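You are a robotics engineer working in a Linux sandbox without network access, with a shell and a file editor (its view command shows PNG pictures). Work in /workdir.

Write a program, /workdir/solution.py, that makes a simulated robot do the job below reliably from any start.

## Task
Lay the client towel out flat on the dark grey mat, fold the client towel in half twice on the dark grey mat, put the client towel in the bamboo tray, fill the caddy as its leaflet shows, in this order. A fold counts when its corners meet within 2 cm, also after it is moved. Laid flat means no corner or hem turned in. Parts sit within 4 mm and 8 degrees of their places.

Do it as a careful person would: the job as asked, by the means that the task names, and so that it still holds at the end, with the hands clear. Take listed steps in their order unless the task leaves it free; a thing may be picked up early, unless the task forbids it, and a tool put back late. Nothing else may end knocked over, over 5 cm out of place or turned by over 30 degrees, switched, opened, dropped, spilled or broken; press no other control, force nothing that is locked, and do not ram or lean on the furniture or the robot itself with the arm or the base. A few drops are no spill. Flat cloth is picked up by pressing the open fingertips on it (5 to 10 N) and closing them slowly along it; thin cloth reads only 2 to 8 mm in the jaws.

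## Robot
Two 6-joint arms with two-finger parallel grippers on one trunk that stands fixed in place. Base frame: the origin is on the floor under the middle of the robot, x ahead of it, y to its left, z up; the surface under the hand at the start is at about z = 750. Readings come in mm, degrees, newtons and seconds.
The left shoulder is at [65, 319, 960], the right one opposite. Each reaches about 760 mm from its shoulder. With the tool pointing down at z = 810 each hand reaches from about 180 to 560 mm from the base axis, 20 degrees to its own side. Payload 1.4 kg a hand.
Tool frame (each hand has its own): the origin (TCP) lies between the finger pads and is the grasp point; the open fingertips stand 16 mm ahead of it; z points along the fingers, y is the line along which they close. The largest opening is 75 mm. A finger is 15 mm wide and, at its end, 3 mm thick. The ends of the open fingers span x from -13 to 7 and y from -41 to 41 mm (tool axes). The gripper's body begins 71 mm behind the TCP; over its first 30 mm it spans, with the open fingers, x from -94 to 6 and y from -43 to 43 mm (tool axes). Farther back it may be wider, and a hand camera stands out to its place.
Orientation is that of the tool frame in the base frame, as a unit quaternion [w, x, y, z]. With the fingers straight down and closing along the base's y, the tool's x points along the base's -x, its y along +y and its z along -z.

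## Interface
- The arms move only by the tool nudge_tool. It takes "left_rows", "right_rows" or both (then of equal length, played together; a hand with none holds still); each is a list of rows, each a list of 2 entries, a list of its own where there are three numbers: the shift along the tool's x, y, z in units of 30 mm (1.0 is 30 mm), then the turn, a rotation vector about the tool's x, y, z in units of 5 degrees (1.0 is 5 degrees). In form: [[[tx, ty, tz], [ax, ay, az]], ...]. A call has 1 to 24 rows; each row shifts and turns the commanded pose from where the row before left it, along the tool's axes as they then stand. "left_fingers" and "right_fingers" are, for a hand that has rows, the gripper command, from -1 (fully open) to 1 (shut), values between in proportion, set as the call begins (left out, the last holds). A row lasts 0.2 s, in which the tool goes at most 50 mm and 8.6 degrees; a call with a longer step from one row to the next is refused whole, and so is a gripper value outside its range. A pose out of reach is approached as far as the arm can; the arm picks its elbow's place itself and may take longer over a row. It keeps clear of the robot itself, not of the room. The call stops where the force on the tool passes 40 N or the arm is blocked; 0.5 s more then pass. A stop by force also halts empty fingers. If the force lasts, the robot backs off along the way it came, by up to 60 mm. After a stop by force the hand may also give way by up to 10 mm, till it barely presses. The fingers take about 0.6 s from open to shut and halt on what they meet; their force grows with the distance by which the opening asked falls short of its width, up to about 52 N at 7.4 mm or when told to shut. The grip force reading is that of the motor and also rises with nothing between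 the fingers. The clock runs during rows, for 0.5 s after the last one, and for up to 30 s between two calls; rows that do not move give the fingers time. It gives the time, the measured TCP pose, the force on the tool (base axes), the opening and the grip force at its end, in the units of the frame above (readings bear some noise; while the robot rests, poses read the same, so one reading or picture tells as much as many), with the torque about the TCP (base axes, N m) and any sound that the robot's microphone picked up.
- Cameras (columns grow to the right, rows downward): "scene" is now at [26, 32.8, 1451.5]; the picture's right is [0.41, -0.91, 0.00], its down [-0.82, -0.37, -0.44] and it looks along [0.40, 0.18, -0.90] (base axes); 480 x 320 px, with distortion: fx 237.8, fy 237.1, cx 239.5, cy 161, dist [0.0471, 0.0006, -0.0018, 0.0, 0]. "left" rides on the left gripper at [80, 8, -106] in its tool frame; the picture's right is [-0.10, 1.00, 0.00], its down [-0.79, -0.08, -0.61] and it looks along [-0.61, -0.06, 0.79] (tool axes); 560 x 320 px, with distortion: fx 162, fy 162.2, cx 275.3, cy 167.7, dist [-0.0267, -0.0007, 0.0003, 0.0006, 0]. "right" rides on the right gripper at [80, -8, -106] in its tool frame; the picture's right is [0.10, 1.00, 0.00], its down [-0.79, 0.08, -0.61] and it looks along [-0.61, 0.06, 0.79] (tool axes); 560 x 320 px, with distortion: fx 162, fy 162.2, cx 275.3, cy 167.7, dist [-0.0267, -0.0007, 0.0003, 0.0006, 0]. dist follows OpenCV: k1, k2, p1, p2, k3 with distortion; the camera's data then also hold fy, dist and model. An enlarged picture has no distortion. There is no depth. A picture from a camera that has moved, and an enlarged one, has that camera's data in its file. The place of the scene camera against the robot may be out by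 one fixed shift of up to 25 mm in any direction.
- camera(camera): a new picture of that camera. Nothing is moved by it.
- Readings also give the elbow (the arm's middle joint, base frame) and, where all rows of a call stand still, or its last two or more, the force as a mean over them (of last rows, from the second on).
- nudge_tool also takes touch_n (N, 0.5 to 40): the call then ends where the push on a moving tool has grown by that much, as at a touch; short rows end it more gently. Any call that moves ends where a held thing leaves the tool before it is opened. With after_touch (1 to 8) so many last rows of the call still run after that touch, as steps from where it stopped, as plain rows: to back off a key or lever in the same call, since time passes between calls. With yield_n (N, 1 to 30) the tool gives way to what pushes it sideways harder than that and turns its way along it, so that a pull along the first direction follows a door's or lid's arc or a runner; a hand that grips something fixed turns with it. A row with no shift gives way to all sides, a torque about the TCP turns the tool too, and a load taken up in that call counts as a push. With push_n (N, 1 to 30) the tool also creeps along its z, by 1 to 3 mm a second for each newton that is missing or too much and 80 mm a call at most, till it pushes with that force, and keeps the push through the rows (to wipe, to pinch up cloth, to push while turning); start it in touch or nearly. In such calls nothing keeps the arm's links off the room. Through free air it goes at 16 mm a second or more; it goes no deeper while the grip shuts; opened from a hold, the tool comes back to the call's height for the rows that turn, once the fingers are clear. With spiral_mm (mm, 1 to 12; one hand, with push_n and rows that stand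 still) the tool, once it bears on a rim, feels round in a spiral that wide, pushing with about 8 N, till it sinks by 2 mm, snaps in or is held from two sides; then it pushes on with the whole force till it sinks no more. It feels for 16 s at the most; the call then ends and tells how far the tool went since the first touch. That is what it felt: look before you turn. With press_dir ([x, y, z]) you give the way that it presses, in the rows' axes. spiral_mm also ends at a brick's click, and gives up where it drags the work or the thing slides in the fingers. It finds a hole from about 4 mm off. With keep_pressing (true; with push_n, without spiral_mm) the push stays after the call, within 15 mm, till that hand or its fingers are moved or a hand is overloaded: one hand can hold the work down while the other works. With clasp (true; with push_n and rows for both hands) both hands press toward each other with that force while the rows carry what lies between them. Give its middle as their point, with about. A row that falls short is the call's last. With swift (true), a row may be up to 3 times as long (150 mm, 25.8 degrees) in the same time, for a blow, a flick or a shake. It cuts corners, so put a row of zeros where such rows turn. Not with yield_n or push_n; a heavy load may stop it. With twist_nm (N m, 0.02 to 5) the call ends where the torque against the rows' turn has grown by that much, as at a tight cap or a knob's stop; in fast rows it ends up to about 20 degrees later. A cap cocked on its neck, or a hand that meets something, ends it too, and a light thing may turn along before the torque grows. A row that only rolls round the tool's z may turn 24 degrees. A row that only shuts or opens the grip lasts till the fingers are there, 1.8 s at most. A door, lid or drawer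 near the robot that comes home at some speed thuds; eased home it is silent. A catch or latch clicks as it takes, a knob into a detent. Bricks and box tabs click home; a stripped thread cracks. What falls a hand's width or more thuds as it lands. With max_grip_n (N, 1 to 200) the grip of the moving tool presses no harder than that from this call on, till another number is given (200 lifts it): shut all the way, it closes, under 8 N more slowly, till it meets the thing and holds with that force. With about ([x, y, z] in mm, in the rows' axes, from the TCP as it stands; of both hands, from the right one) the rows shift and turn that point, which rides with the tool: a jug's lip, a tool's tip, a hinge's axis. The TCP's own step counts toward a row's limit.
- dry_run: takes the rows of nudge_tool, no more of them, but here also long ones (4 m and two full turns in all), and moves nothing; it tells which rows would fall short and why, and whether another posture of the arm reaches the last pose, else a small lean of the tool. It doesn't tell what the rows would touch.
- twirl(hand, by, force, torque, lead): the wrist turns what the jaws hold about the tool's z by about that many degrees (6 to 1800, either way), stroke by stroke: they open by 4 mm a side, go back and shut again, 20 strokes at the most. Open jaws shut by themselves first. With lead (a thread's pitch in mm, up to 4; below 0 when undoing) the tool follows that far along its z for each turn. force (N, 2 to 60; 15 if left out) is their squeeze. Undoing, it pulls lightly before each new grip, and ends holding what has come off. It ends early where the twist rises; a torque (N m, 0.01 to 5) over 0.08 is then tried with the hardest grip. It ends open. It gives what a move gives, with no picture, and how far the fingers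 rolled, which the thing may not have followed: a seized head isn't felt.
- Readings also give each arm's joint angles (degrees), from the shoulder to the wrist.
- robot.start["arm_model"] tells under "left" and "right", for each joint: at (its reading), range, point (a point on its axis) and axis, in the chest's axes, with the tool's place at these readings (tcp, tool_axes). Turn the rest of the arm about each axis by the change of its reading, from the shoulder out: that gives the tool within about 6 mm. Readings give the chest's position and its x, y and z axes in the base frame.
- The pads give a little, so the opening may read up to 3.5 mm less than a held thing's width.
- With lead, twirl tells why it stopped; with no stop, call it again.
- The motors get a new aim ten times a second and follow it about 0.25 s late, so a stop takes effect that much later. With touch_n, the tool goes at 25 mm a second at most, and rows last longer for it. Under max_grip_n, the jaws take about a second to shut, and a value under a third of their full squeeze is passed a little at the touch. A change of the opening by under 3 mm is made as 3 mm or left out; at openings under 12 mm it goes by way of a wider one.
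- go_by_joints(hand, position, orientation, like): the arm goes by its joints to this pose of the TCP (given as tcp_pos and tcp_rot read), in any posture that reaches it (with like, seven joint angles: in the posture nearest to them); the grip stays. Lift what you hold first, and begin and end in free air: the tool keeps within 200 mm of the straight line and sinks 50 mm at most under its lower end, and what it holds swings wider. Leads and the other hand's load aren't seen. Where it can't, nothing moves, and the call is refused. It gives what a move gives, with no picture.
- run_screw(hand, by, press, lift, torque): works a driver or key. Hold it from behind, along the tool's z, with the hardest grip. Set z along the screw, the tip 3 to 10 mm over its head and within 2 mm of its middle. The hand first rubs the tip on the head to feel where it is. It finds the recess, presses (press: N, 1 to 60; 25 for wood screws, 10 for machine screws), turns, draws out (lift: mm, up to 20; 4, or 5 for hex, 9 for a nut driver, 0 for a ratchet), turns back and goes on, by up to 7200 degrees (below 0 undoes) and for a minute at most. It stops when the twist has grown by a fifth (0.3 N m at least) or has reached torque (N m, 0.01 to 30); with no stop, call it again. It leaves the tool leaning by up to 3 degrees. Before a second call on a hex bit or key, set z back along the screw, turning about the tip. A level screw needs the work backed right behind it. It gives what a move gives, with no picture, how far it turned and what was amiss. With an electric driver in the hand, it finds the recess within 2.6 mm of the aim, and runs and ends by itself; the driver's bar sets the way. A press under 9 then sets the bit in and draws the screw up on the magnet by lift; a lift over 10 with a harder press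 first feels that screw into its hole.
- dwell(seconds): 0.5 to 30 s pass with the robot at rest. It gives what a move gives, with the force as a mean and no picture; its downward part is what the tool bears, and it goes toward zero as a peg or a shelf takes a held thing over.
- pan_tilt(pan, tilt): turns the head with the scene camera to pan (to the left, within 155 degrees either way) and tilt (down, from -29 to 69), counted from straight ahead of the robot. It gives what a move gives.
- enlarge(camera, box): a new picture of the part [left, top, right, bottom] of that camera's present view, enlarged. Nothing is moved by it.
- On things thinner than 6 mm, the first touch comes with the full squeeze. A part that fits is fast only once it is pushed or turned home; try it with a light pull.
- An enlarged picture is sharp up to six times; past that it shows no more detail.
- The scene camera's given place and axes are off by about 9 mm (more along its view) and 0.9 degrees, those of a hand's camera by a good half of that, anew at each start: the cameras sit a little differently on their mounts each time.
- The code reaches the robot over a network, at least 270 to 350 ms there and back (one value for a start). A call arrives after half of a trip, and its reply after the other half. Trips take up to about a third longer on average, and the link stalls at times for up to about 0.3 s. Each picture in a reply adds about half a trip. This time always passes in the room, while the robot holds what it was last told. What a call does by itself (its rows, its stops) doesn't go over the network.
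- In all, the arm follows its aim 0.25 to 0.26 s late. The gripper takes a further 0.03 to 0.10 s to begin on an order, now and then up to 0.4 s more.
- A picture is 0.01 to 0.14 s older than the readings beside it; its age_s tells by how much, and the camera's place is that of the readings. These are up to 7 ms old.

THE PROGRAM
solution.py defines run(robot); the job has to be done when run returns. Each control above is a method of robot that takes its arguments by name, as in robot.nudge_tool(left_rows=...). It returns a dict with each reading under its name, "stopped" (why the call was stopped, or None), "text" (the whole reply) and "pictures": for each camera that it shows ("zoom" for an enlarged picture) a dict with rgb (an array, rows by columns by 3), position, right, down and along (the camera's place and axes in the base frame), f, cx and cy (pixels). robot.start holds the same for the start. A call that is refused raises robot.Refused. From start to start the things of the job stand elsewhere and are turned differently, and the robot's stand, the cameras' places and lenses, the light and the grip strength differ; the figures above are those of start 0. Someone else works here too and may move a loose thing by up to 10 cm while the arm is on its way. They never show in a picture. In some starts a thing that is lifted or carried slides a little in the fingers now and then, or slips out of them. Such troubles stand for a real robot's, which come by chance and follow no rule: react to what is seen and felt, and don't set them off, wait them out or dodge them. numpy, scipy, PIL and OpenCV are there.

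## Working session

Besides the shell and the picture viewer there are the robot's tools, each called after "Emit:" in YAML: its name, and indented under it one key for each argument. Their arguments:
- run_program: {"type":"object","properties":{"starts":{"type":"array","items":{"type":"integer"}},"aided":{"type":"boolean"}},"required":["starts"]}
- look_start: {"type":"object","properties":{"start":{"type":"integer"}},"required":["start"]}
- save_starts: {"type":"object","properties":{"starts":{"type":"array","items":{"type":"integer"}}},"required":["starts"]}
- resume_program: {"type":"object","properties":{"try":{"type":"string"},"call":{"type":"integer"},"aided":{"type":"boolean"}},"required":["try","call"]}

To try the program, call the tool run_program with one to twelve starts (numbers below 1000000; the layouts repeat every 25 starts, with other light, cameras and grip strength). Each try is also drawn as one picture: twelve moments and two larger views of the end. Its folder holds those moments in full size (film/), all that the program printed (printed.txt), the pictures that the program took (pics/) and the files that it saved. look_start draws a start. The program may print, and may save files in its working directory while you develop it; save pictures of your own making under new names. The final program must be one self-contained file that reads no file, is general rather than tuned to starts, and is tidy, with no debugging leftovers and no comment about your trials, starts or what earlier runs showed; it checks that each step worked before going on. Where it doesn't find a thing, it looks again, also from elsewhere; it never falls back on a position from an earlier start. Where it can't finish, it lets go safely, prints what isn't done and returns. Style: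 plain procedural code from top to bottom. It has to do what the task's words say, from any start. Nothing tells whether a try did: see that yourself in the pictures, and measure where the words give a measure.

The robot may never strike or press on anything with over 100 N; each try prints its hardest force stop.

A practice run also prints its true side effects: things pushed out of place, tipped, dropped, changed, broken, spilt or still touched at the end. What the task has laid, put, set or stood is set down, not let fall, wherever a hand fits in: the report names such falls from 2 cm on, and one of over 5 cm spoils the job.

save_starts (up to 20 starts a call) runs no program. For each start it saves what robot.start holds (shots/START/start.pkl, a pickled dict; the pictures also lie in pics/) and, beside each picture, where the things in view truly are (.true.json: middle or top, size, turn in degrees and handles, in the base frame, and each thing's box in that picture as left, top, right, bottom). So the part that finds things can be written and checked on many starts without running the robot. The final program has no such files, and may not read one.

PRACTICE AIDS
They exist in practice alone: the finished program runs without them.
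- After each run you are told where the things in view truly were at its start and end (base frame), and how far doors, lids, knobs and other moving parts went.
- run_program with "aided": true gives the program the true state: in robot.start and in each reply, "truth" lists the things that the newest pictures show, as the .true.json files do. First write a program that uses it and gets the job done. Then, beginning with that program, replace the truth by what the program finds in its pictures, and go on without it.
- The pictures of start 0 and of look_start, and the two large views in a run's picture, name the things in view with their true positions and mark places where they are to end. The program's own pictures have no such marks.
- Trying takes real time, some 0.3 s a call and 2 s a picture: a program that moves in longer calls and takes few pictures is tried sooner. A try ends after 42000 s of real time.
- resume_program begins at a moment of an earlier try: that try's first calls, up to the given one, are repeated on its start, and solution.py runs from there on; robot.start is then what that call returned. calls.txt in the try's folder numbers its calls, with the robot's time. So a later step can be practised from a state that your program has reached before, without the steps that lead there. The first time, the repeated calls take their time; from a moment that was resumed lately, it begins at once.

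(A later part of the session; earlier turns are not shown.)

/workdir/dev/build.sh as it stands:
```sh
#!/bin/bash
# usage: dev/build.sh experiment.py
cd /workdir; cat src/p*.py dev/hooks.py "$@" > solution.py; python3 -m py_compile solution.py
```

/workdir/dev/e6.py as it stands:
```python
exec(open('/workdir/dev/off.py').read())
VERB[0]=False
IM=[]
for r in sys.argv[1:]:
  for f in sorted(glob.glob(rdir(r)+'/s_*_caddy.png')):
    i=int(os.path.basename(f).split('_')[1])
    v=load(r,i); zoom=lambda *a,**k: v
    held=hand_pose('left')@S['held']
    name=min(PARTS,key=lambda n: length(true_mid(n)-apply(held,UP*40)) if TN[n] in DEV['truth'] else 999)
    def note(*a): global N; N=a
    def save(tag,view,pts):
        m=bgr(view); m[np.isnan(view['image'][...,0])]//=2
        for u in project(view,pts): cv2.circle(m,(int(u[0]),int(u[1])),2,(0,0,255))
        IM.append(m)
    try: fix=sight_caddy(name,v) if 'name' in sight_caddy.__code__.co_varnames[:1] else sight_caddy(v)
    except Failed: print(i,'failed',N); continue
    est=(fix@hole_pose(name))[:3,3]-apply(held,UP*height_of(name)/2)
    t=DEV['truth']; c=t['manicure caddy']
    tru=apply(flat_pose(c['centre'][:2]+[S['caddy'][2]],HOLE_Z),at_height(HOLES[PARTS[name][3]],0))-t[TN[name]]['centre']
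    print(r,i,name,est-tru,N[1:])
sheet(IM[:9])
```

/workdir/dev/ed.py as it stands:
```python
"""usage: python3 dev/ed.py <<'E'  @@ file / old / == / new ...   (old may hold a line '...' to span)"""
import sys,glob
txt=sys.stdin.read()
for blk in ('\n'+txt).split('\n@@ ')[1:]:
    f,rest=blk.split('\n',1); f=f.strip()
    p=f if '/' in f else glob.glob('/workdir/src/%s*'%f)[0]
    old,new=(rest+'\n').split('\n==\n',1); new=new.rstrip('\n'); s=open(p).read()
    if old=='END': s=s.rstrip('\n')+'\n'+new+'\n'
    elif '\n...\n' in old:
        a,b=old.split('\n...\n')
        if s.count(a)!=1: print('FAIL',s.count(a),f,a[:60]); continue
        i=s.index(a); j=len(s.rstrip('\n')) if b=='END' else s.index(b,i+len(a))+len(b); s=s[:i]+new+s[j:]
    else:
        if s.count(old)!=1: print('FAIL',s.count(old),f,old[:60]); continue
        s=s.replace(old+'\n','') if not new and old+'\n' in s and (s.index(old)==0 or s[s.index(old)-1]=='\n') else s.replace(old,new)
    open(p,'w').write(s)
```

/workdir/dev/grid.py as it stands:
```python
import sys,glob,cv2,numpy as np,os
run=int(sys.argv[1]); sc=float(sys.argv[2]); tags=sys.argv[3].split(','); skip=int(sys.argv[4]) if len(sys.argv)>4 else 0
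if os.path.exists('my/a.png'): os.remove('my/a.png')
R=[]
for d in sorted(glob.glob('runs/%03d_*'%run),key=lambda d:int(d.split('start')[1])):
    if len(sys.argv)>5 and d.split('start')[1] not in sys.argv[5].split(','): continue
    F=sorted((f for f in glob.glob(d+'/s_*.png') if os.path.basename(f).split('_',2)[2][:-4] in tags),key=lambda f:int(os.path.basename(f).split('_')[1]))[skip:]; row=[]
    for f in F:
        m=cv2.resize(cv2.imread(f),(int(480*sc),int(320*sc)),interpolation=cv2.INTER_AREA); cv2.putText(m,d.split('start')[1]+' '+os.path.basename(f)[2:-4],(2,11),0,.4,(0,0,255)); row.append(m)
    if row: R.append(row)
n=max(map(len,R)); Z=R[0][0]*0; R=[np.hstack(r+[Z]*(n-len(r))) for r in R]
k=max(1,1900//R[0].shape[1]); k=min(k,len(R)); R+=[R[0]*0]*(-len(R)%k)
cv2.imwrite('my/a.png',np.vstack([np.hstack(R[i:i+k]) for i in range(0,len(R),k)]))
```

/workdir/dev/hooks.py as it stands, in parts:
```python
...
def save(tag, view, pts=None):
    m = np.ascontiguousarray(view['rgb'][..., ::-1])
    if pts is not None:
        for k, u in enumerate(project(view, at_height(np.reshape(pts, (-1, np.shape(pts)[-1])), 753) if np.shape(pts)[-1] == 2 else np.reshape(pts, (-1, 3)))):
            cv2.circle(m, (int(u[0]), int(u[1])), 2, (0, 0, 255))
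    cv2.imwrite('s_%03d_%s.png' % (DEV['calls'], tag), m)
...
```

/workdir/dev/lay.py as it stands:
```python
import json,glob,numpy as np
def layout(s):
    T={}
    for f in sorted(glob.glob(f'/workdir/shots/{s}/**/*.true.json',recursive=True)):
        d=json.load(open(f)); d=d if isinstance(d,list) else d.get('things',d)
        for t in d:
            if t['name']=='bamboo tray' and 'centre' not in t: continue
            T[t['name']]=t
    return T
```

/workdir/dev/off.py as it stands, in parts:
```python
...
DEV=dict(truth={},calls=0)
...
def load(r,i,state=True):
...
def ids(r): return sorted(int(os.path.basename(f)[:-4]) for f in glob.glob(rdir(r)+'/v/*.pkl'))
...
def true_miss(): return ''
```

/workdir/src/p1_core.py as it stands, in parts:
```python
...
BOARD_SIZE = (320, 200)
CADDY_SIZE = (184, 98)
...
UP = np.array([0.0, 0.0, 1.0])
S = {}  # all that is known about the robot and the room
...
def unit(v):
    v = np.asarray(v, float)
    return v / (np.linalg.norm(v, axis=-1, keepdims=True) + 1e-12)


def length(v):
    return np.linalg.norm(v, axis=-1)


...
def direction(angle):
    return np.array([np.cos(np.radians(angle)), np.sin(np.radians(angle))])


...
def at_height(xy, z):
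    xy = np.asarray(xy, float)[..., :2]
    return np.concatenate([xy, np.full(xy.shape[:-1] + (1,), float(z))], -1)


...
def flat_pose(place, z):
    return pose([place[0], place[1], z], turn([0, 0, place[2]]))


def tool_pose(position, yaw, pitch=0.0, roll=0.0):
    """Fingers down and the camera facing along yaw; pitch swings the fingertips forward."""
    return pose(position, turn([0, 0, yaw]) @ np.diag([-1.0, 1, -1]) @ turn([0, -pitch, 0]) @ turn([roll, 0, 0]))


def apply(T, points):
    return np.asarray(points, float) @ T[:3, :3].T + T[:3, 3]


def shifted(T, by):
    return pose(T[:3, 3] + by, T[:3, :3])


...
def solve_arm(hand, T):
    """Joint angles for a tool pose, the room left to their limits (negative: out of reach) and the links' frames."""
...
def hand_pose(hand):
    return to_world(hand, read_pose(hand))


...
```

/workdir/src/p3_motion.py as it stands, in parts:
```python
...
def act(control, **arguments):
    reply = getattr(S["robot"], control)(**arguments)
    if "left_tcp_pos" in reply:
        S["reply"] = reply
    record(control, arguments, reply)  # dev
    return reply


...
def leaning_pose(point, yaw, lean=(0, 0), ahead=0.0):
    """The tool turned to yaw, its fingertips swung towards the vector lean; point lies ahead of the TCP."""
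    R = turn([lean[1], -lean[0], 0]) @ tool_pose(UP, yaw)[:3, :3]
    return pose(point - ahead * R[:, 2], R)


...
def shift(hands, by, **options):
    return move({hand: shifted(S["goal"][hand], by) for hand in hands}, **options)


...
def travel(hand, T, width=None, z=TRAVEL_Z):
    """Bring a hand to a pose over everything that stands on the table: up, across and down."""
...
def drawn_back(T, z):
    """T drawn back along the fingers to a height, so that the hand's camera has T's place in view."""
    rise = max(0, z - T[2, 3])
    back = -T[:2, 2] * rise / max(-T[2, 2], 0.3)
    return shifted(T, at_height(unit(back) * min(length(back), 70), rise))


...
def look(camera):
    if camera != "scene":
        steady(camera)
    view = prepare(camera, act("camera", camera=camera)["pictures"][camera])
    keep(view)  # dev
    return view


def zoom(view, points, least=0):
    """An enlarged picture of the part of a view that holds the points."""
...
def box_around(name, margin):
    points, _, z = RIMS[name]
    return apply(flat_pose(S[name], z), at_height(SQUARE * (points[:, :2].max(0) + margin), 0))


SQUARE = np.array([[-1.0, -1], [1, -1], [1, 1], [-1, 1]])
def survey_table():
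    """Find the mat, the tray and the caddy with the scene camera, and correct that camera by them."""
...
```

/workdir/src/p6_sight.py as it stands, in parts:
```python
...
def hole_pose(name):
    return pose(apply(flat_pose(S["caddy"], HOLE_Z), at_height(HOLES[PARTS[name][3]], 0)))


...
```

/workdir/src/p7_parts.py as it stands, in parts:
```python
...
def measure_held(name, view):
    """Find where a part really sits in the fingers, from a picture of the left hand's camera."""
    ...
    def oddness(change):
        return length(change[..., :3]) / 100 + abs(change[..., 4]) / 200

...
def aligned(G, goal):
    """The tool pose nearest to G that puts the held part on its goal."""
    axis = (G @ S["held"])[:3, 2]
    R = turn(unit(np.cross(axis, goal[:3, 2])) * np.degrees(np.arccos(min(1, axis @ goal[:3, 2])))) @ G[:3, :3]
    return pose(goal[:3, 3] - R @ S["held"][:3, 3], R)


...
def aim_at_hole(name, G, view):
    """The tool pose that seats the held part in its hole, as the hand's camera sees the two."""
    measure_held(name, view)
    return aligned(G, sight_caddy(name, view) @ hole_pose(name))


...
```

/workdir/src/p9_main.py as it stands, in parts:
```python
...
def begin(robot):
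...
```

View /workdir/my/a.png

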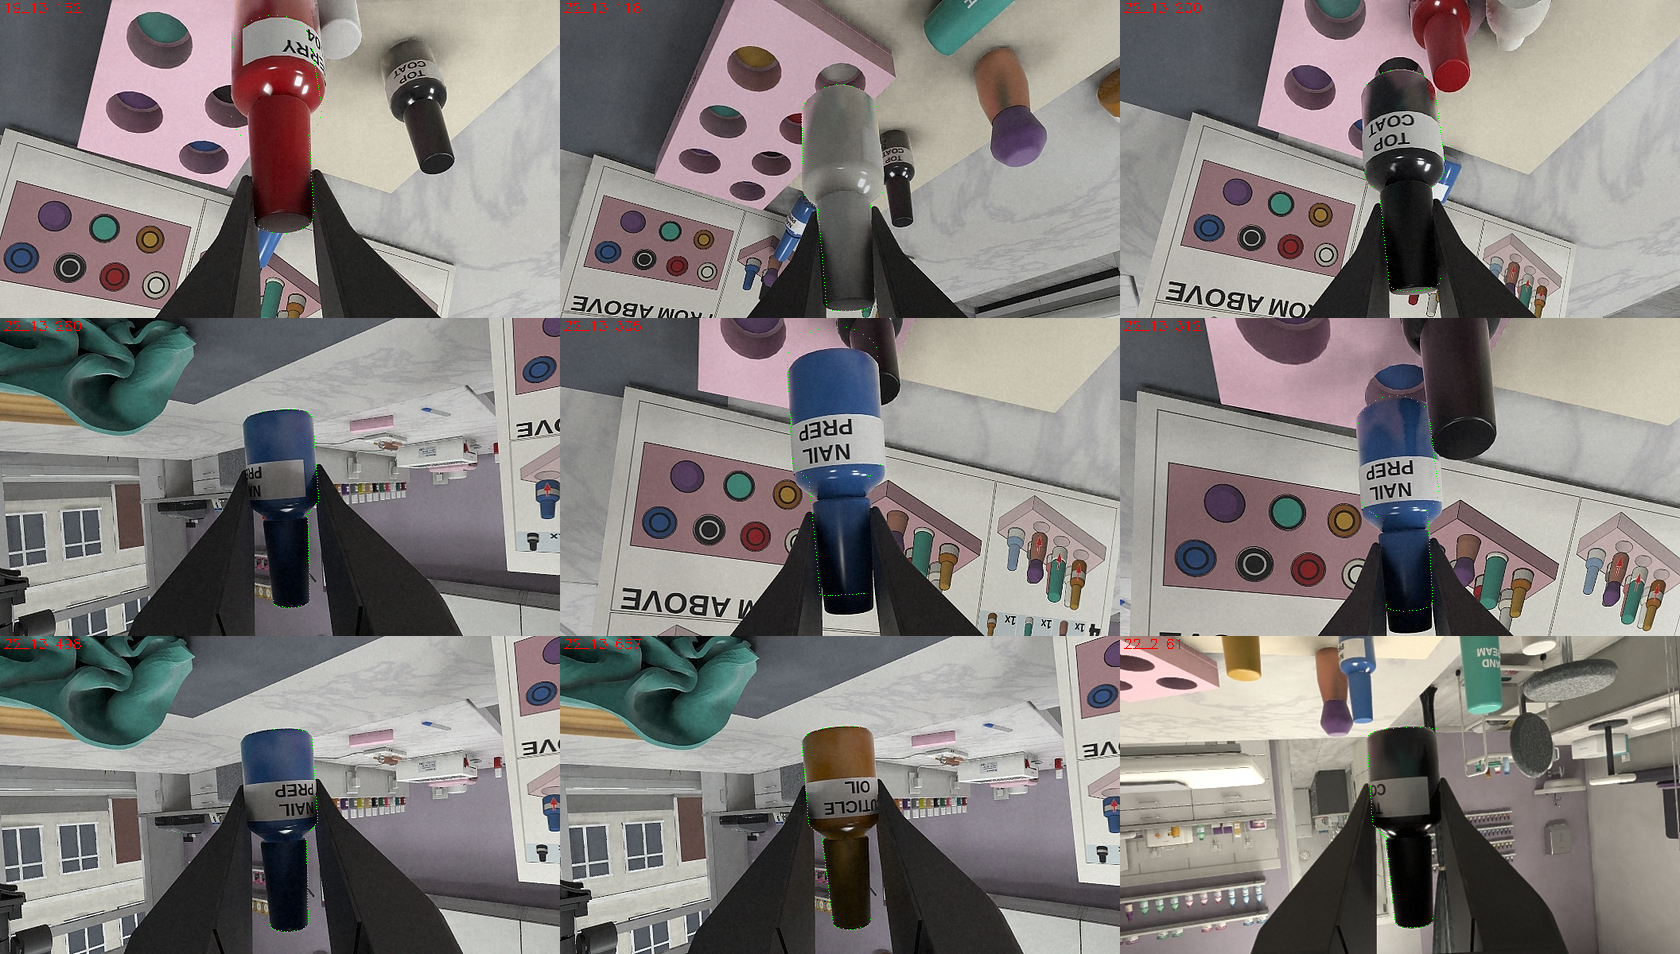

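```bash
cd /workdir && python3 dev/ed.py <<'E'
@@ p7
        return length(change[..., :3]) / 100 + abs(change[..., 4]) / 200
==
        return length(change[..., :3]) / 150 + np.minimum(abs(change[..., 4]) / 50, 0.1)
@@ p7
np.diag([1.5, 1.5, 1.5, 2, 3, 1]) ** 2, reaches)[0]
==
np.diag([1.5, 1.5, 1.5, 1, 1, 1]) ** 2, reaches)[0]
@@ p7
    for slide in range(0, 25, 8):
        for swing in range(-30, 31, 3):
==
    for slide in range(0, 25, 8):
        for swing in range(-36, 37, 3):
@@ p7
 - oddness(changes) / 2
==
 - oddness(changes)
@@ p7
[(0, np.zeros(6))] + tries[:2]])
==
[(0, np.zeros(6))] + tries[:4]])
@@ p7
def sight_caddy(name, view):
...
    covariance = np.diag([0
==
def sight_caddy(view):
    """Correct the caddy's place by a picture of the left hand. Gives what takes the world's places to the hand's."""
    view = zoom(view, box_around("caddy", 8))
    covariance = np.diag([0
@@ p7
sight_caddy(name, view) @ hole_pose(name))
==
sight_caddy(view) @ hole_pose(name))
@@ p7
    def miss():
...
    return miss()[2] < 6 and length(miss()[:2]) < 10
==
    for height in (13, 8, -1.5):
        shift(["left"], min(0, P[2, 3] + height - S["goal"]["left"][2, 3]) * UP, step=2.5)
        miss = (hand_pose("left") @ S["held"] - P @ S["held"])[:3, 3]
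        note("   lowered", height, miss, S["reply"]["left_ft_force"], true_miss())  # dev
        if miss[2] > max(height, 2) + 3.5 and feel:
            shift(["left"], 0, hold=3, push_n=6, spiral_mm=6, press_dir=(-hand_pose("left")[2, :3]).tolist())
            return lower_into_hole(P, False)
        if miss[2] > max(height, 2) + 3.5 or length(miss[:2]) > 15:
            return False
    return True
@@ p7
def lower_into_hole(P):
    """Lower the held part, feeling for the hole if it meets the rim. Returns whether it has got down to the tool pose P."""
==
def lower_into_hole(P, feel):
    """Lower the held part, if asked feeling round for the hole when it meets the rim. Returns whether the tool got down to P."""
@@ p7
    for _ in range(3):
        travel("left", drawn_back(G, 920), z=920)
==
    for nudge, feel in ((0, False), (0, False), (-2.5, False), (2.5, False), (0, True)):
        travel("left", drawn_back(G, 920), z=920)
@@ p7
        P = aim_at_hole(name, G, look("left"))
==
        P = shifted(aim_at_hole(name, G, look("left")), nudge * unit(at_height(P[:3, 0], 0)))
@@ p7
        if lower_into_hole(P):
==
        if lower_into_hole(P, feel):
@@ p7
width=0, max_grip_n=20)
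==
width=0, max_grip_n=20 if name == "hand cream" else 40)
E
python3 dev/e8.py 19_13 22_13 22_2 22_8 22_9 | awk 'NF<8 || 1' | sed 's/  */ /g' | cut -c1-110; python3 dev/e6.py 22_9 | sed 's/  */ /g' | head -18 | awk '{print $2,$3,$4,$5,$6,$7,$8,$NF}'
cat > /tmp/q.py <<'E'
exec(open('/workdir/dev/off.py').read())
for i in ids('22_8'):
    if 139<i<165: load('22_8',i,False); print(i,DEV['truth']['base coat bottle']['centre'],end=' ')
E
python3 /tmp/q.py | cut -c1-200
```

```text
19_13 152 cherry polish before [ 3.3 1.7 16.6 -10.3] after [ 1.5 0.9 1. -10. ] 0.57
22_13 118 base coat before [ 0.2 0.8 -5.9 0.2] after [-0.6 0.1 -0.3 0.7] 0.81
22_13 125 base coat before [-0.3 1.4 -4.9 -0.7] after [-1. 0.7 0.5 -0.3] 0.78
22_13 200 top coat before [-4. -1.6 1.4 -4.5] after [-1.1 1. -1.4 -4. ] 0.7
22_13 241 nail prep before [-0.3 1.6 3.8 -5.2] after [ 0. 1.3 -0.6 -1.6] 0.8
22_13 260 nail prep before [-6.8 1.9 1.1 -1.3] after [-6.8 1.9 1.1 -1.3] 0.16
22_13 305 nail prep before [ 5.5 3.1 0.1 -28.3] after [ -5.8 -1.3 -3.6 -12.9] 0.4
22_13 312 nail prep before [ 0.5 3.1 -7.4 -22.7] after [ 7.1 6.3 -10. -2.1] 0.41
22_13 498 nail prep before [-4.9 -0.5 -0.5 -1.2] after [-4.9 -0.5 -0.5 -1.2] 0.28
22_13 525 nail prep before [-0.6 2.2 4.3 -1.7] after [ 3.2 4.1 -4.3 -1.2] 0.69
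22_13 657 oil before [-5.4 0. 1.4 -1.3] after [-5.4 0. 1.4 -1.3] 0.26
22_2 83 cherry polish before [-3.4 0.4 0.9 0.3] after [-2.7 0.2 -0.3 0.3] 0.36
22_2 141 base coat before [-1.1 0.2 0.9 -0.4] after [-0.2 0.6 -0. 0.9] 0.77
22_2 157 base coat before [-0.7 0.8 -0.2 -0.4] after [-1.1 0.7 -3.3 3.9] 0.61
22_2 194 base coat before [-0.4 -1.6 1.8 -0.6] after [-1. -0.8 0.9 -0.8] 0.8
22_2 215 base coat before [-2.7 -0.8 -0.8 -0.2] after [-1.7 0. 0.1 0.3] 0.77
22_2 225 base coat before [-1.1 -0.5 -0.6 -0.8] after [-0.3 0.2 0.4 -0.5] 0.83
22_2 477 oil before [-0.9 2.1 0.3 -1.5] after [-0.5 2.3 -1. 0.9] 0.44
22_8 85 brush before [-1.8 -0.9 0.9 0.1] after [-1.8 -0.9 0.9 0.1] 0.28
22_8 186 base coat before [ 0.5 -1. -0.9 -0.9] after [-0.3 -0.1 0.5 -1. ] 0.85
22_8 204 base coat before [ 0.1 0.7 -3.9 -1. ] after [-0.8 0.7 -4.1 -0. ] 0.83
22_8 456 brush before [ 3.8 4. -0.4 -11.2] after [-1.2 1.5 0.9 1.2] 0.74
22_8 613 base coat before [-5.2 -4.4 1. -2.1] after [-7.8 -8.1 3.9 20.1] 0.31
22_8 634 base coat before [-2.3 0.1 -0.3 -0.6] after [-2.1 0.5 0.1 -0.3] 0.88
22_8 648 base coat before [-2.6 -3. -9.5 -7.6] after [-2. 0.8 -5.4 -6.1] 0.71
22_9 73 base coat before [-1.5 -0.1 -0.9 -0.5] after [-1.3 -0.3 0.9 0.1] 0.57
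22_9 83 base coat before [-0.4 -0.3 -1.6 -6.7] after [-0.8 -0.2 -1.8 -6.4] 0.53
22_9 140 cherry polish before [ -0.1 7.1 -0.1 -30.4] after [-2.3 2.5 -0.3 -9.3] 0.53
22_9 145 cherry polish before [ -2.1 -0.1 1.4 -13.1] after [ -2.1 -0.1 1.4 -13.1] 0.28
22_9 300 oil before [-2.6 1.8 0.6 -1.5] after [-1.2 5.3 1.2 6.6] 0.59
88 [1.3 0.8 0.6 0.6 0.7]
74 base coat [ 0.1 -0.1 4.2] 139})
84 base coat [0.8 0.7 3.1] (array([ 176})
116 cherry polish [0.1 0.2 0.1] (array([ 184})
123 cherry polish [-0.4 -2.2 0.1] (array([ 139})
141 cherry polish [ 2.1 2.1 -0.5] 151})
146 cherry polish [ 1.3 1. -0.8] 127})
174 top coat [0.2 0.6 0.6] (array([ 169})
179 top coat [ 0.6 -0.8 0.2] 154})
205 nail prep [-0.3 0.5 -0.4] (array([ 137})
210 nail prep [ 1.2 -0.7 0.6] 127})
238 brush [ 2.5 -0.2 0. ] 135})
243 brush [ 0.4 -0. 1.3] (array([ 131})
267 hand cream [-0.1 -0.9 0.5] (array([ 92})
272 hand cream [ 0.7 -1.1 1.1] 57})
294 oil [-1.2 1. -0.3] (array([ 0.1, 52})
335 oil [-0.9 -0.1 0.5] (array([ 0.1, 49})
374 oil [-0.5 -0.9 1.1] (array([ 0.1, 56})
413 oil [ 0.3 1. -1.4] (array([ 55})Traceback (most recent call last):
  File "/tmp/q.py", line 3, in <module>
    if 139<i<165: load('22_8',i,False); print(i,DEV['truth']['base coat bottle']['centre'],end=' ')
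                  ~~~~^^^^^^^^^^^^^^^^
  File "<string>", line 50, in load
  File "/workdir/src/p2_vision.py", line 15, in prepare
    view["reading"] = given_pose(picture) @ np.linalg.inv(S["given_mount"][camera])
                                                          ~^^^^^^^^^^^^^^^
KeyError: 'given_mount'
```

```bash
cd /workdir && python3 dev/ed.py <<'E'
@@ p7
    if score > 0.3:
        S["held"]
==
    if score > 0.35:
        S["held"]
@@ p7
def sight_caddy(view):
==
def sight_caddy(view, least):
@@ p7
    if counts["caddy"] < 35:
==
    if counts["caddy"] < least:
@@ p7
def aim_at_hole(name, G, view):
...
def set_in_hole
==
def set_in_hole
@@ p7
        P = aim_at_hole(name, G, view)
==
        measure_held(name, view)
        P = aligned(G, sight_caddy(view, 30) @ hole_pose(name))
@@ p7
        P = shifted(aim_at_hole(name, G, look("left")), nudge * unit(at_height(P[:3, 0], 0)))
==
        view = look("left")
        measure_held(name, view)
        P = shifted(aligned(G, sight_caddy(view, 10) @ hole_pose(name)), nudge * unit(at_height(P[:3, 0], 0)))
@@ dev/hooks.py
def record(control, arguments, reply):
==
    if a and isinstance(a[0], str) and a[0] == 'TROUBLE':
        DEV['troubles'] = DEV.get('troubles', 0) + 1
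        if DEV['troubles'] > DEV.get('limit', 5): raise RuntimeError('too many troubles')
def record(control, arguments, reply):
@@ dev/hooks.py
'stopped', 'scene'
==
'stopped', 'stops so', 'scene'
E
python3 dev/grid.py 14 0.5 state,tail,sheet
```

```text
(no output)
```

View /workdir/my/a.png

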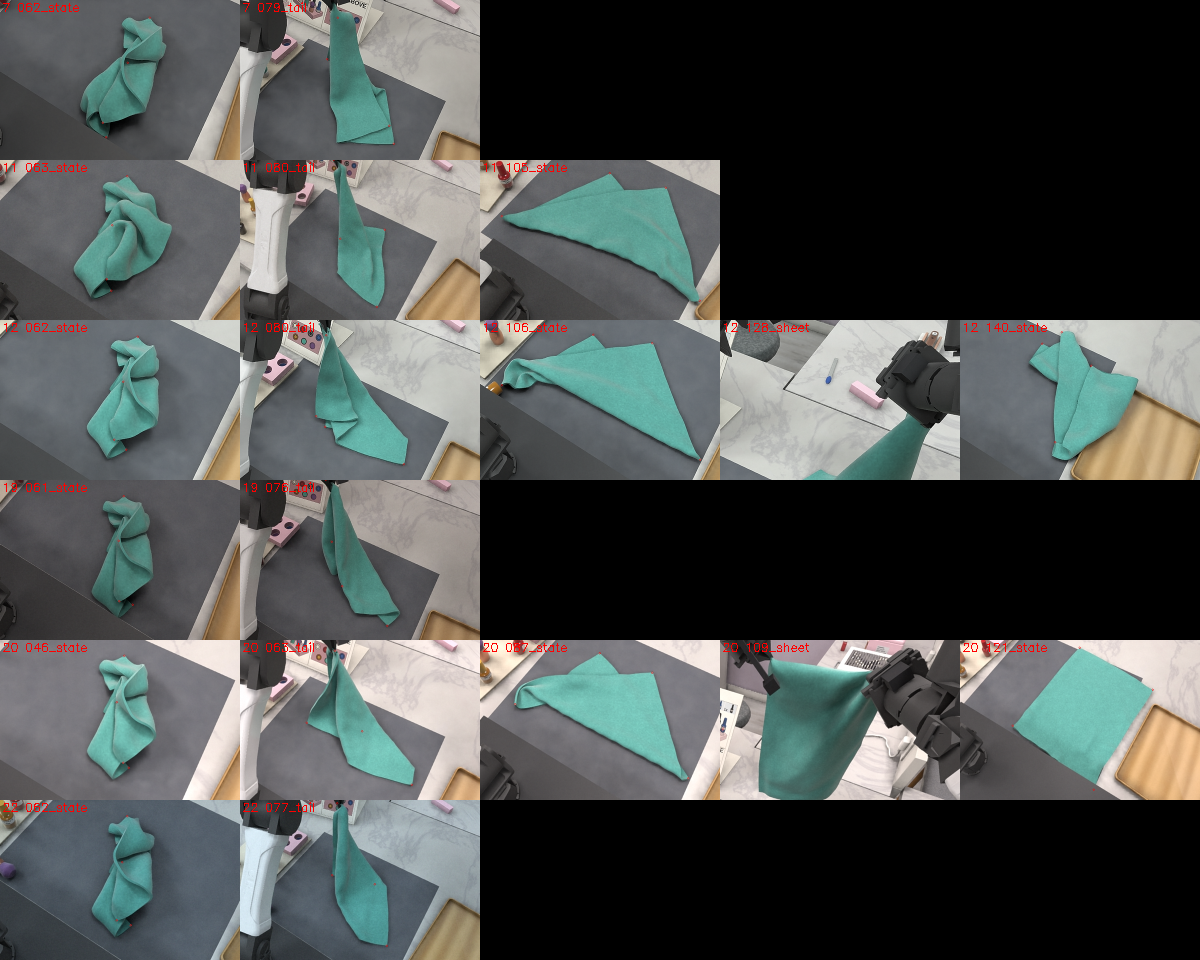

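```bash
cd /workdir && cat > dev/x5.py <<'E'

def run(robot):
    begin(robot)
    survey_table()
    travel('right', tool_pose([330, -280, 1000], 0)); save('r', look('right'))
    travel('right', tool_pose([60, -620, 1000], -90))
    act('pan_tilt', pan=-30, tilt=50); save('s', look('scene'), [[x, y, 750] for x in (200, 400, 600) for y in (0, -200, -400, -600)])
E
dev/build.sh dev/x5.py; python3 dev/lay.py | cut -c1-120
```

```text
(no output)
```

Emit:
run_program:
  starts: [9,11,7]
  aided: true

```text
start 9: the program ran to its end; ended at 25 s after 14 calls; force stops 0; side effects: none; picture: runs/023_start9/film.png
truly, at the start (base frame, mm): client towel middle [300.0, 162.0, 778.0], its own corners [[223.0, 94.0, 753.0], [318.0, 191.0, 753.0], [424.0, 236.0, 753.0], [208.0, 112.0, 773.0]], 18% lying open; dark grey mat top [380.0, 150.0, 750.0], turned -90.0 degrees; bamboo tray top [333.0, -106.0, 754.0], turned -94.0 degrees; manicure caddy middle [488.0, 493.0, 770.0], turned -94.0 degrees; base coat bottle middle [348.0, 523.0, 797.0], turned 9.0 degrees; cherry polish bottle middle [383.0, 418.0, 797.0], turned -44.0 degrees; top coat bottle middle [337.0, 591.0, 797.0], turned 151.0 degrees; nail prep bottle middle [389.0, 588.0, 797.0], turned 160.0 degrees; small oil bottle middle [270.0, 578.0, 797.0], turned 111.0 degrees; hand cream tube middle [313.0, 426.0, 800.0], turned 48.0 degrees; nail dusting brush middle [241.0, 522.0, 796.0], turned 92.0 degrees; bamboo tray middle [333.0, -106.0, 760.0], turned -94.0 degrees; caddy board middle [388.0, 501.0, 754.0], turned -94.0 degrees
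truly, at the end (base frame, mm): client towel middle [300.0, 162.0, 778.0], its own corners [[223.0, 94.0, 753.0], [318.0, 191.0, 753.0], [424.0, 236.0, 753.0], [208.0, 112.0, 773.0]], 18% lying open; dark grey mat top [380.0, 150.0, 750.0], turned -90.0 degrees; bamboo tray top [333.0, -106.0, 754.0], turned -94.0 degrees; manicure caddy middle [488.0, 493.0, 770.0], turned -94.0 degrees; base coat bottle middle [348.0, 523.0, 797.0], turned 9.0 degrees; cherry polish bottle middle [383.0, 418.0, 797.0], turned -44.0 degrees; top coat bottle middle [337.0, 591.0, 797.0], turned 151.0 degrees; nail prep bottle middle [389.0, 588.0, 797.0], turned 160.0 degrees; small oil bottle middle [270.0, 578.0, 797.0], turned 111.0 degrees; hand cream tube middle [313.0, 426.0, 800.0], turned 48.0 degrees; nail dusting brush middle [241.0, 522.0, 796.0], turned 92.0 degrees; caddy board middle [388.0, 501.0, 754.0], turned -94.0 degrees

start 11: the program ran to its end; ended at 25 s after 14 calls; force stops 0; side effects: none; picture: runs/023_start11/film.png
truly, at the start (base frame, mm): client towel middle [336.0, 267.0, 773.0], its own corners [[235.0, 224.0, 753.0], [353.0, 299.0, 753.0], [475.0, 340.0, 753.0], [238.0, 235.0, 786.0]], 25% lying open; dark grey mat top [380.0, 300.0, 750.0], turned -90.0 degrees; bamboo tray top [380.0, -50.0, 754.0], turned -101.0 degrees; manicure caddy middle [470.0, 637.0, 770.0], turned 109.0 degrees; base coat bottle middle [207.0, 730.0, 797.0], turned -1.0 degrees; cherry polish bottle middle [318.0, 572.0, 797.0], turned -24.0 degrees; top coat bottle middle [244.0, 645.0, 797.0], turned 171.0 degrees; nail prep bottle middle [287.0, 755.0, 797.0], turned 123.0 degrees; small oil bottle middle [329.0, 659.0, 797.0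], turned -130.0 degrees; hand cream tube middle [268.0, 699.0, 800.0], turned 28.0 degrees; nail dusting brush middle [360.0, 739.0, 796.0], turned -169.0 degrees; bamboo tray middle [380.0, -50.0, 760.0], turned -101.0 degrees; caddy board middle [376.0, 678.0, 754.0], turned -81.0 degrees
truly, at the end (base frame, mm): client towel middle [336.0, 267.0, 773.0], its own corners [[235.0, 224.0, 753.0], [353.0, 299.0, 753.0], [475.0, 340.0, 753.0], [238.0, 235.0, 786.0]], 25% lying open; dark grey mat top [380.0, 300.0, 750.0], turned -90.0 degrees; bamboo tray top [380.0, -50.0, 754.0], turned -101.0 degrees; manicure caddy middle [470.0, 637.0, 770.0], turned 109.0 degrees; base coat bottle middle [207.0, 730.0, 797.0], turned -1.0 degrees; cherry polish bottle middle [318.0, 572.0, 797.0], turned -24.0 degrees; top coat bottle middle [244.0, 645.0, 797.0], turned 171.0 degrees; nail prep bottle middle [287.0, 755.0, 797.0], turned 123.0 degrees; small oil bottle middle [329.0, 659.0, 797.0], turned -130.0 degrees; hand cream tube middle [268.0, 699.0, 800.0], turned 28.0 degrees; nail dusting brush middle [360.0, 739.0, 796.0], turned -169.0 degrees; caddy board middle [376.0, 678.0, 754.0], turned -81.0 degrees

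start 7: the program ran to its end; ended at 25 s after 14 calls; force stops 0; side effects: none; picture: runs/023_start7/film.png
truly, at the start (base frame, mm): client towel middle [303.0, 175.0, 779.0], its own corners [[186.0, 153.0, 753.0], [329.0, 190.0, 753.0], [443.0, 201.0, 753.0], [196.0, 166.0, 789.0]], 19% lying open; dark grey mat top [380.0, 250.0, 750.0], turned -90.0 degrees; bamboo tray top [349.0, -90.0, 754.0], turned -85.0 degrees; manicure caddy middle [488.0, 588.0, 770.0], turned -97.0 degrees; base coat bottle middle [385.0, 559.0, 797.0], turned 157.0 degrees; cherry polish bottle middle [313.0, 498.0, 797.0], turned 143.0 degrees; top coat bottle middle [311.0, 659.0, 797.0], turned -167.0 degrees; nail prep bottle middle [299.0, 568.0, 797.0], turned 167.0 degrees; small oil bottle middle [228.0, 609.0, 797.0], turned -3.0 degrees; hand cream tube middle [379.0, 512.0, 800.0], turned 168.0 degrees; nail dusting brush middle [385.0, 728.0, 765.0], turned -1.0 degrees; bamboo tray middle [349.0, -90.0, 760.0], turned -85.0 degrees; caddy board middle [383.0, 586.0, 754.0], turned -96.0 degrees
truly, at the end (base frame, mm): client towel middle [303.0, 175.0, 779.0], its own corners [[186.0, 153.0, 753.0], [329.0, 190.0, 753.0], [443.0, 201.0, 753.0], [196.0, 166.0, 789.0]], 19% lying open; dark grey mat top [380.0, 250.0, 750.0], turned -90.0 degrees; bamboo tray top [349.0, -90.0, 754.0], turned -85.0 degrees; manicure caddy middle [488.0, 588.0, 770.0], turned -97.0 degrees; base coat bottle middle [385.0, 559.0, 797.0], turned 157.0 degrees; cherry polish bottle middle [313.0, 498.0, 797.0], turned 143.0 degrees; top coat bottle middle [311.0, 659.0, 797.0], turned -167.0 degrees; nail prep bottle middle [299.0, 568.0, 797.0],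 turned 167.0 degrees; small oil bottle middle [228.0, 609.0, 797.0], turned -3.0 degrees; hand cream tube middle [379.0, 512.0, 800.0], turned 168.0 degrees; nail dusting brush middle [385.0, 728.0, 765.0], turned -1.0 degrees; caddy board middle [383.0, 586.0, 754.0], turned -96.0 degrees
```

```bash
cd /workdir && python3 dev/grid.py 23 0.9 r,s
```

```text
(no output)
```

View /workdir/my/a.png

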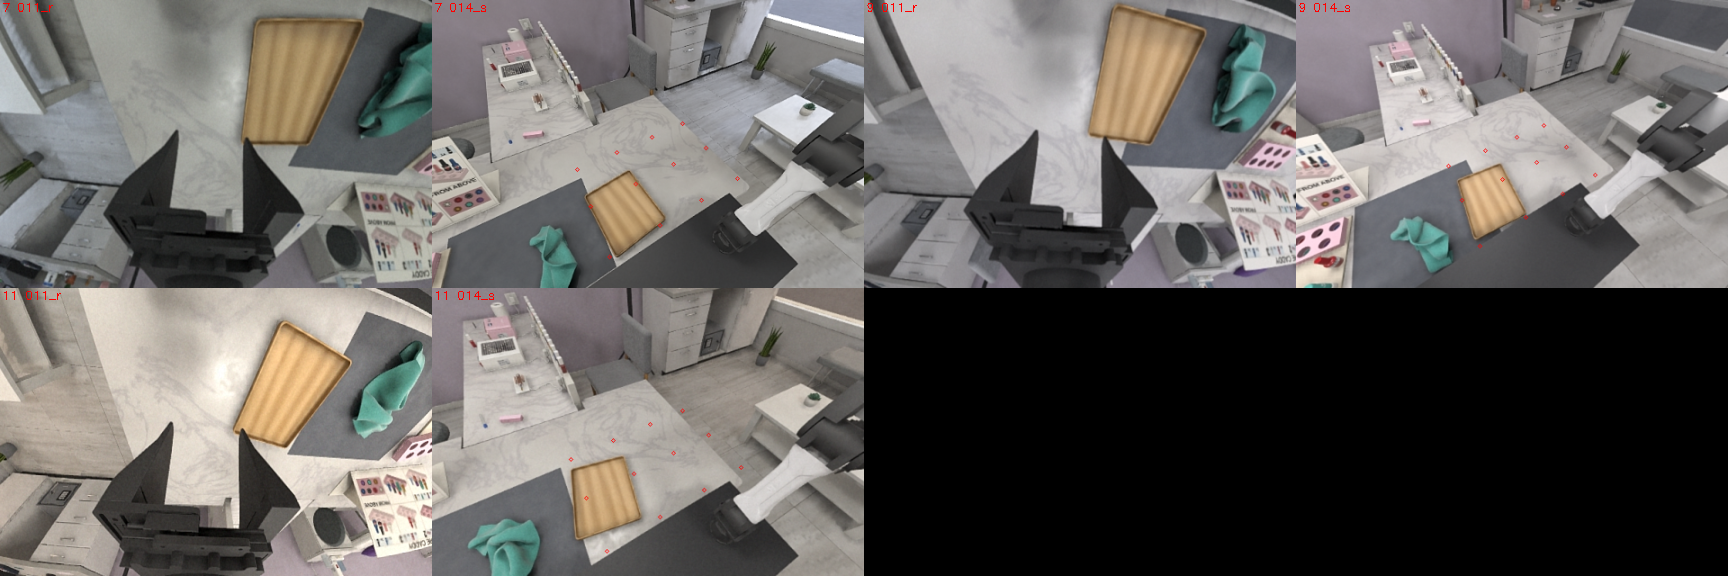

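```bash
cd /workdir && cat > /tmp/q.py <<'E'
exec(open('/workdir/dev/off.py').read())
import json
for s in range(25):
    T={}
    for f in glob.glob('shots/%d/**/*.true.json'%s,recursive=True):
        d=json.load(open(f))
        for t in (d if isinstance(d,list) else d['things']): T[t['name']]=t
    my=T['dark grey mat']['top'][1]; y0=my-235
    if s==0: print(T['manicure caddy'],T['client towel'])
    out=[]
    for n,size in (('manicure caddy',CADDY_SIZE),('caddy board',BOARD_SIZE)):
        c=T[n]; yaw=c.get('turn',c.get('yaw'))+(90 if 'board' in n else 0)
        P=apply(flat_pose(c['centre'][:2]+[yaw],0),at_height(SQUARE*size/2,0)); p=P[np.argmin(P[:,1])]; out.append((int(p[0]),int(p[1]-y0)))
    print(s,int(my),out,end=' | ' if s%3<2 else '\n')
E
python3 /tmp/q.py
```

```text
{'name': 'manicure caddy', 'centre': [445.0, 593.0, 770.0], 'size': [184.0, 98.0, 24.0], 'yaw': -92.0, 'tilt': 0, 'foot_top_z': [758.0, 782.0], 'box': [272, 197, 332, 222]} {'name': 'client towel', 'centre': [377.0, 177.0, 774.0], 'corners': [[293.0, 114.0, 753.0], [479.0, 155.0, 798.0], [509.0, 234.0, 753.0], [274.0, 222.0, 760.0]], 'top_z': 840.0, 'own_corners': [[275.0, 150.0, 753.0], [400.0, 201.0, 753.0], [509.0, 234.0, 753.0], [272.0, 138.0, 753.0]], 'lies_open': 0.22, 'box': [136, 166, 184, 224]}
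0 250 [(490, 484), (501, 475)] | 1 250 [(468, 418), (531, 476)] | 2 250 [(472, 536), (195, 485)]
3 300 [(552, 551), (190, 477)] | 4 250 [(483, 507), (195, 485)] | 5 250 [(378, 609), (490, 477)]
6 250 [(409, 476), (198, 467)] | 7 250 [(525, 475), (531, 454)] | 8 250 [(470, 507), (190, 487)]
9 150 [(530, 482), (540, 475)] | 10 250 [(505, 423), (505, 443)] | 11 300 [(453, 469), (233, 489)]
12 250 [(511, 470), (521, 461)] | 13 250 [(530, 453), (195, 485)] | 14 300 [(406, 493), (195, 485)]
15 250 [(424, 469), (521, 490)] | 16 250 [(520, 399), (507, 468)] | 17 250 [(477, 445), (195, 485)]
18 250 [(483, 481), (195, 485)] | 19 250 [(507, 456), (209, 479)] | 20 250 [(516, 492), (525, 482)]
21 250 [(546, 482), (195, 485)] | 22 250 [(406, 493), (195, 485)] | 23 250 [(464, 530), (191, 487)]
24 250 [(424, 419), (200, 478)] | 
```

```bash
cd /workdir && grep -h "pinch\| hem \| F \|TOWEL sheet\|TOWEL state\|TOWEL diag" runs/014_start20/log.txt runs/014_start12/log.txt runs/013*/log.txt | sed 's/  */ /g' | cut -c1-190; cat > /tmp/q.py <<'E'
exec(open('/workdir/dev/off.py').read())
for y in (305,405,455):
    print(y,[(yaw,p,int(solve_arm('left',leaning_pose(np.array([232,y,750.]),yaw,p*direction(yaw),16))[1])) for yaw in (-90,-45,45,90,135) for p in (-20,0,20)])
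E
python3 /tmp/q.py
```

```text
46|74s TOWEL state [[292, 105, 753], [400, 189, 753], [509, 230, 753], [286, 115, 779]] open 0.19 top 847.0 sides [136. 117. 251. 12.]
56|99s pinch left [495. 220.9 766. ] [-77.2 0. 0. ] shut [-4.4 2.8 9.1] w 4.6
71|140s pinch right [393.9 45. 765.9] [59.9 2.5 4.3] shut [2.3 2.6 1. ] w 5.1
75|149s TOWEL diag [[591, -31, 1044], [551, 295, 844], [532, 416, 1059], [596, 163, 870]] open 0.15 top 1065.0 sides [329. 122. 261. 194.]
87|177s TOWEL state [[297, 4, 753], [477, 340, 757], [235, 425, 770], [498, 192, 753]] open 0.51 top 780.0 sides [381. 257. 351. 275.]
95|195s pinch right [299.3 24.8 766. ] [76. 0. 0.] shut [-0.7 0.1 -0.1] w 3.5
104|218s pinch left [478. 194.4 766. ] [-5.1 0. 0. ] shut [1.3 1.2 0.8] w 2.7
104|218s hem 276.45 248.25 253.25 43.31
108|230s TOWEL sheet [[641, 9, 1161], [740, 33, 869], [633, 219, 799], [649, 273, 1181]] open 0.09 top 1206.0 sides [102. 214. 56. 264.]
109|230s F [0.9, -1.3, 1.9] [-1.8, 0.6, -0.1]
121|257s TOWEL state [[171, -4, 753], [545, -39, 757], [580, 253, 753], [198, 282, 764]] open 0.96 top 764.0 sides [375. 294. 383. 287.]
62|95s TOWEL state [[275, 134, 753], [394, 205, 753], [505, 231, 753], [269, 157, 783]] open 0.18 top 849.0 sides [139. 114. 247. 24.]
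73|121s pinch left [489.4 224.5 766. ] [-78.2 0. 0. ] shut [-5.4 2. 10.8] w 4.2
90|165s pinch right [406.8 76.5 765.8] [60.8 4.9 8.7] shut [-1.5 2.5 0.5] w 4.2
94|174s TOWEL diag [[589, -16, 1046], [540, 312, 850], [537, 431, 1040], [588, 194, 871]] open 0.18 top 1061.0 sides [332. 119. 243. 209.]
106|197s TOWEL state [[296, 15, 760], [440, 351, 757], [224, 451, 753], [495, 221, 753]] open 0.48 top 781.0 sides [366. 238. 355. 287.]
115|220s pinch right [466. 215. 761.3] [37.9 35.5 27.6] shut [15.8 17.2 5.6] w 4.8
123|234s pinch left [278.7 453.1 766. ] [58.9 0. 0. ] shut [ 0.4 -0.3 5.4] w 55.8
123|234s hem 323.08 299.95 304.95 135.06
127|245s TOWEL sheet [[663, 33, 821], [532, 202, 753], [669, 141, 753], [619, 31, 1042]] open 0.31 top 1060.0 sides [213. 150. 121. 44.]
128|245s F [-5.5, -0.9, -3.8] [3.5, 1.9, 0.8]
140|269s TOWEL state [[521, 59, 772], [528, 200, 756], [592, 170, 756], [297, 54, 759]] open 0.4 top 794.0 sides [141. 70. 317. 224.]
74|123s pinch left [414.8 280.1 766. ] [41.5 0. 0. ] touch [0.1 0.5 2.9] shut [ 0.4 -0.6 2.4] w 4.6
94|164s pinch right [320.2 48.2 766. ] [47.1 0. 0. ] touch [0.3 1.1 2.3] shut [-1.1 2.9 0.7] w 4.1
99|176s TOWEL diag [[518, -85, 1057], [528, 246, 844], [532, 396, 1058], [502, 65, 893]] open 0.26 top 1067.0 sides [331. 150. 333. 150.]
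100|176s F [-3.5, -1.6, -2.7] [-0.4, 0.6, -2.9]
122|216s pinch left [432.6 227.9 766. ] [13.3 0. 0. ] touch [-0.7 -0.9 2.2] shut [-0. -1.6 1.4] w 2.9
126|229s TOWEL sheet [[531, 3, 1129], [546, 389, 1126], [478, 370, 872], [564, 11, 963]] open 0.22 top 1149.0 sides [386. 71. 370. 34.]
127|229s F [-4.6, -3.1, -4.1] [-4.0, -3.7, -3.7]
75|119s pinch left [399.8 228.9 766. ] [28.5 0. 0. ] touch [ 0.4 -1. 2.2] shut [ 0.1 -0.8 1.2] w 3.5
93|157s pinch right [258.2 94.2 766. ] [47.1 0. 0. ] touch [0.1 1.1 0.6] shut [-0.3 2.9 -2.1] w 3.9
98|170s TOWEL diag [[522, -92, 1056], [526, 228, 845], [537, 389, 1058], [553, 86, 840]] open 0.25 top 1075.0 sides [320. 161. 303. 181.]
99|170s F [-5.1, -1.5, -3.9] [-5.0, -2.1, -3.5]
120|206s pinch left [420.3 220.2 766. ] [9.9 0. 0. ] touch [ 1.8 -0.2 2.2] shut [2.3 0.4 1.4] w 2.3
124|218s TOWEL sheet [[534, -7, 1119], [553, 375, 1137], [546, 390, 869], [586, 257, 1038]] open 0.18 top 1154.0 sides [383. 16. 138. 270.]
125|218s F [-6.0, -2.1, -4.6] [-5.4, -3.5, -4.5]
74|120s pinch left [415.1 184.6 766. ] [5.5 0. 0. ] touch [0.8 0.3 1.4] shut [1.3 0.9 0.5] w 4.5
93|160s pinch right [369.8 1.3 766. ] [84.4 0. 0. ] touch [0.6 0.2 1.4] shut [-0.9 -0.7 -0.4] w 3.5
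98|171s TOWEL diag [[527, -72, 1055], [536, 212, 833], [537, 404, 1049], [493, 104, 844]] open 0.25 top 1074.0 sides [284. 192. 303. 180.]
99|171s F [0.3, 0.0, 1.3] [-6.6, -3.0, -2.8]
120|209s pinch left [433. 195.2 766. ] [2. 0. 0.] touch [-1.1 -0. 4.6] shut [-2.4 -7.5 2.9] w 3.8
124|222s TOWEL sheet [[545, 17, 1128], [562, 315, 1126], [554, 377, 888], [572, 232, 1009]] open 0.2 top 1161.0 sides [299. 62. 147. 216.]
125|222s F [2.4, 0.3, 1.0] [-5.0, -3.3, -3.1]
305 [(-90, -20, 24), (-90, 0, 17), (-90, 20, 18), (-45, -20, 41), (-45, 0, 24), (-45, 20, 10), (45, -20, 41), (45, 0, 24), (45, 20, 10), (90, -20, 26), (90, 0, 18), (90, 20, 18), (135, -20, 4), (135, 0, -2), (135, 20, -21)]
405 [(-90, -20, 15), (-90, 0, 8), (-90, 20, -9), (-45, -20, 37), (-45, 0, 27), (-45, 20, 22), (45, -20, 44), (45, 0, 33), (45, 20, 13), (90, -20, 44), (90, 0, 29), (90, 20, 18), (135, -20, 24), (135, 0, 22), (135, 20, 7)]
455 [(-90, -20, 10), (-90, 0, -4), (-90, 20, -19), (-45, -20, 39), (-45, 0, 32), (-45, 20, 25), (45, -20, 39), (45, 0, 41), (45, 20, 20), (90, -20, 46), (90, 0, 38), (90, 20, 23), (135, -20, 36), (135, 0, 31), (135, 20, 19)]
```

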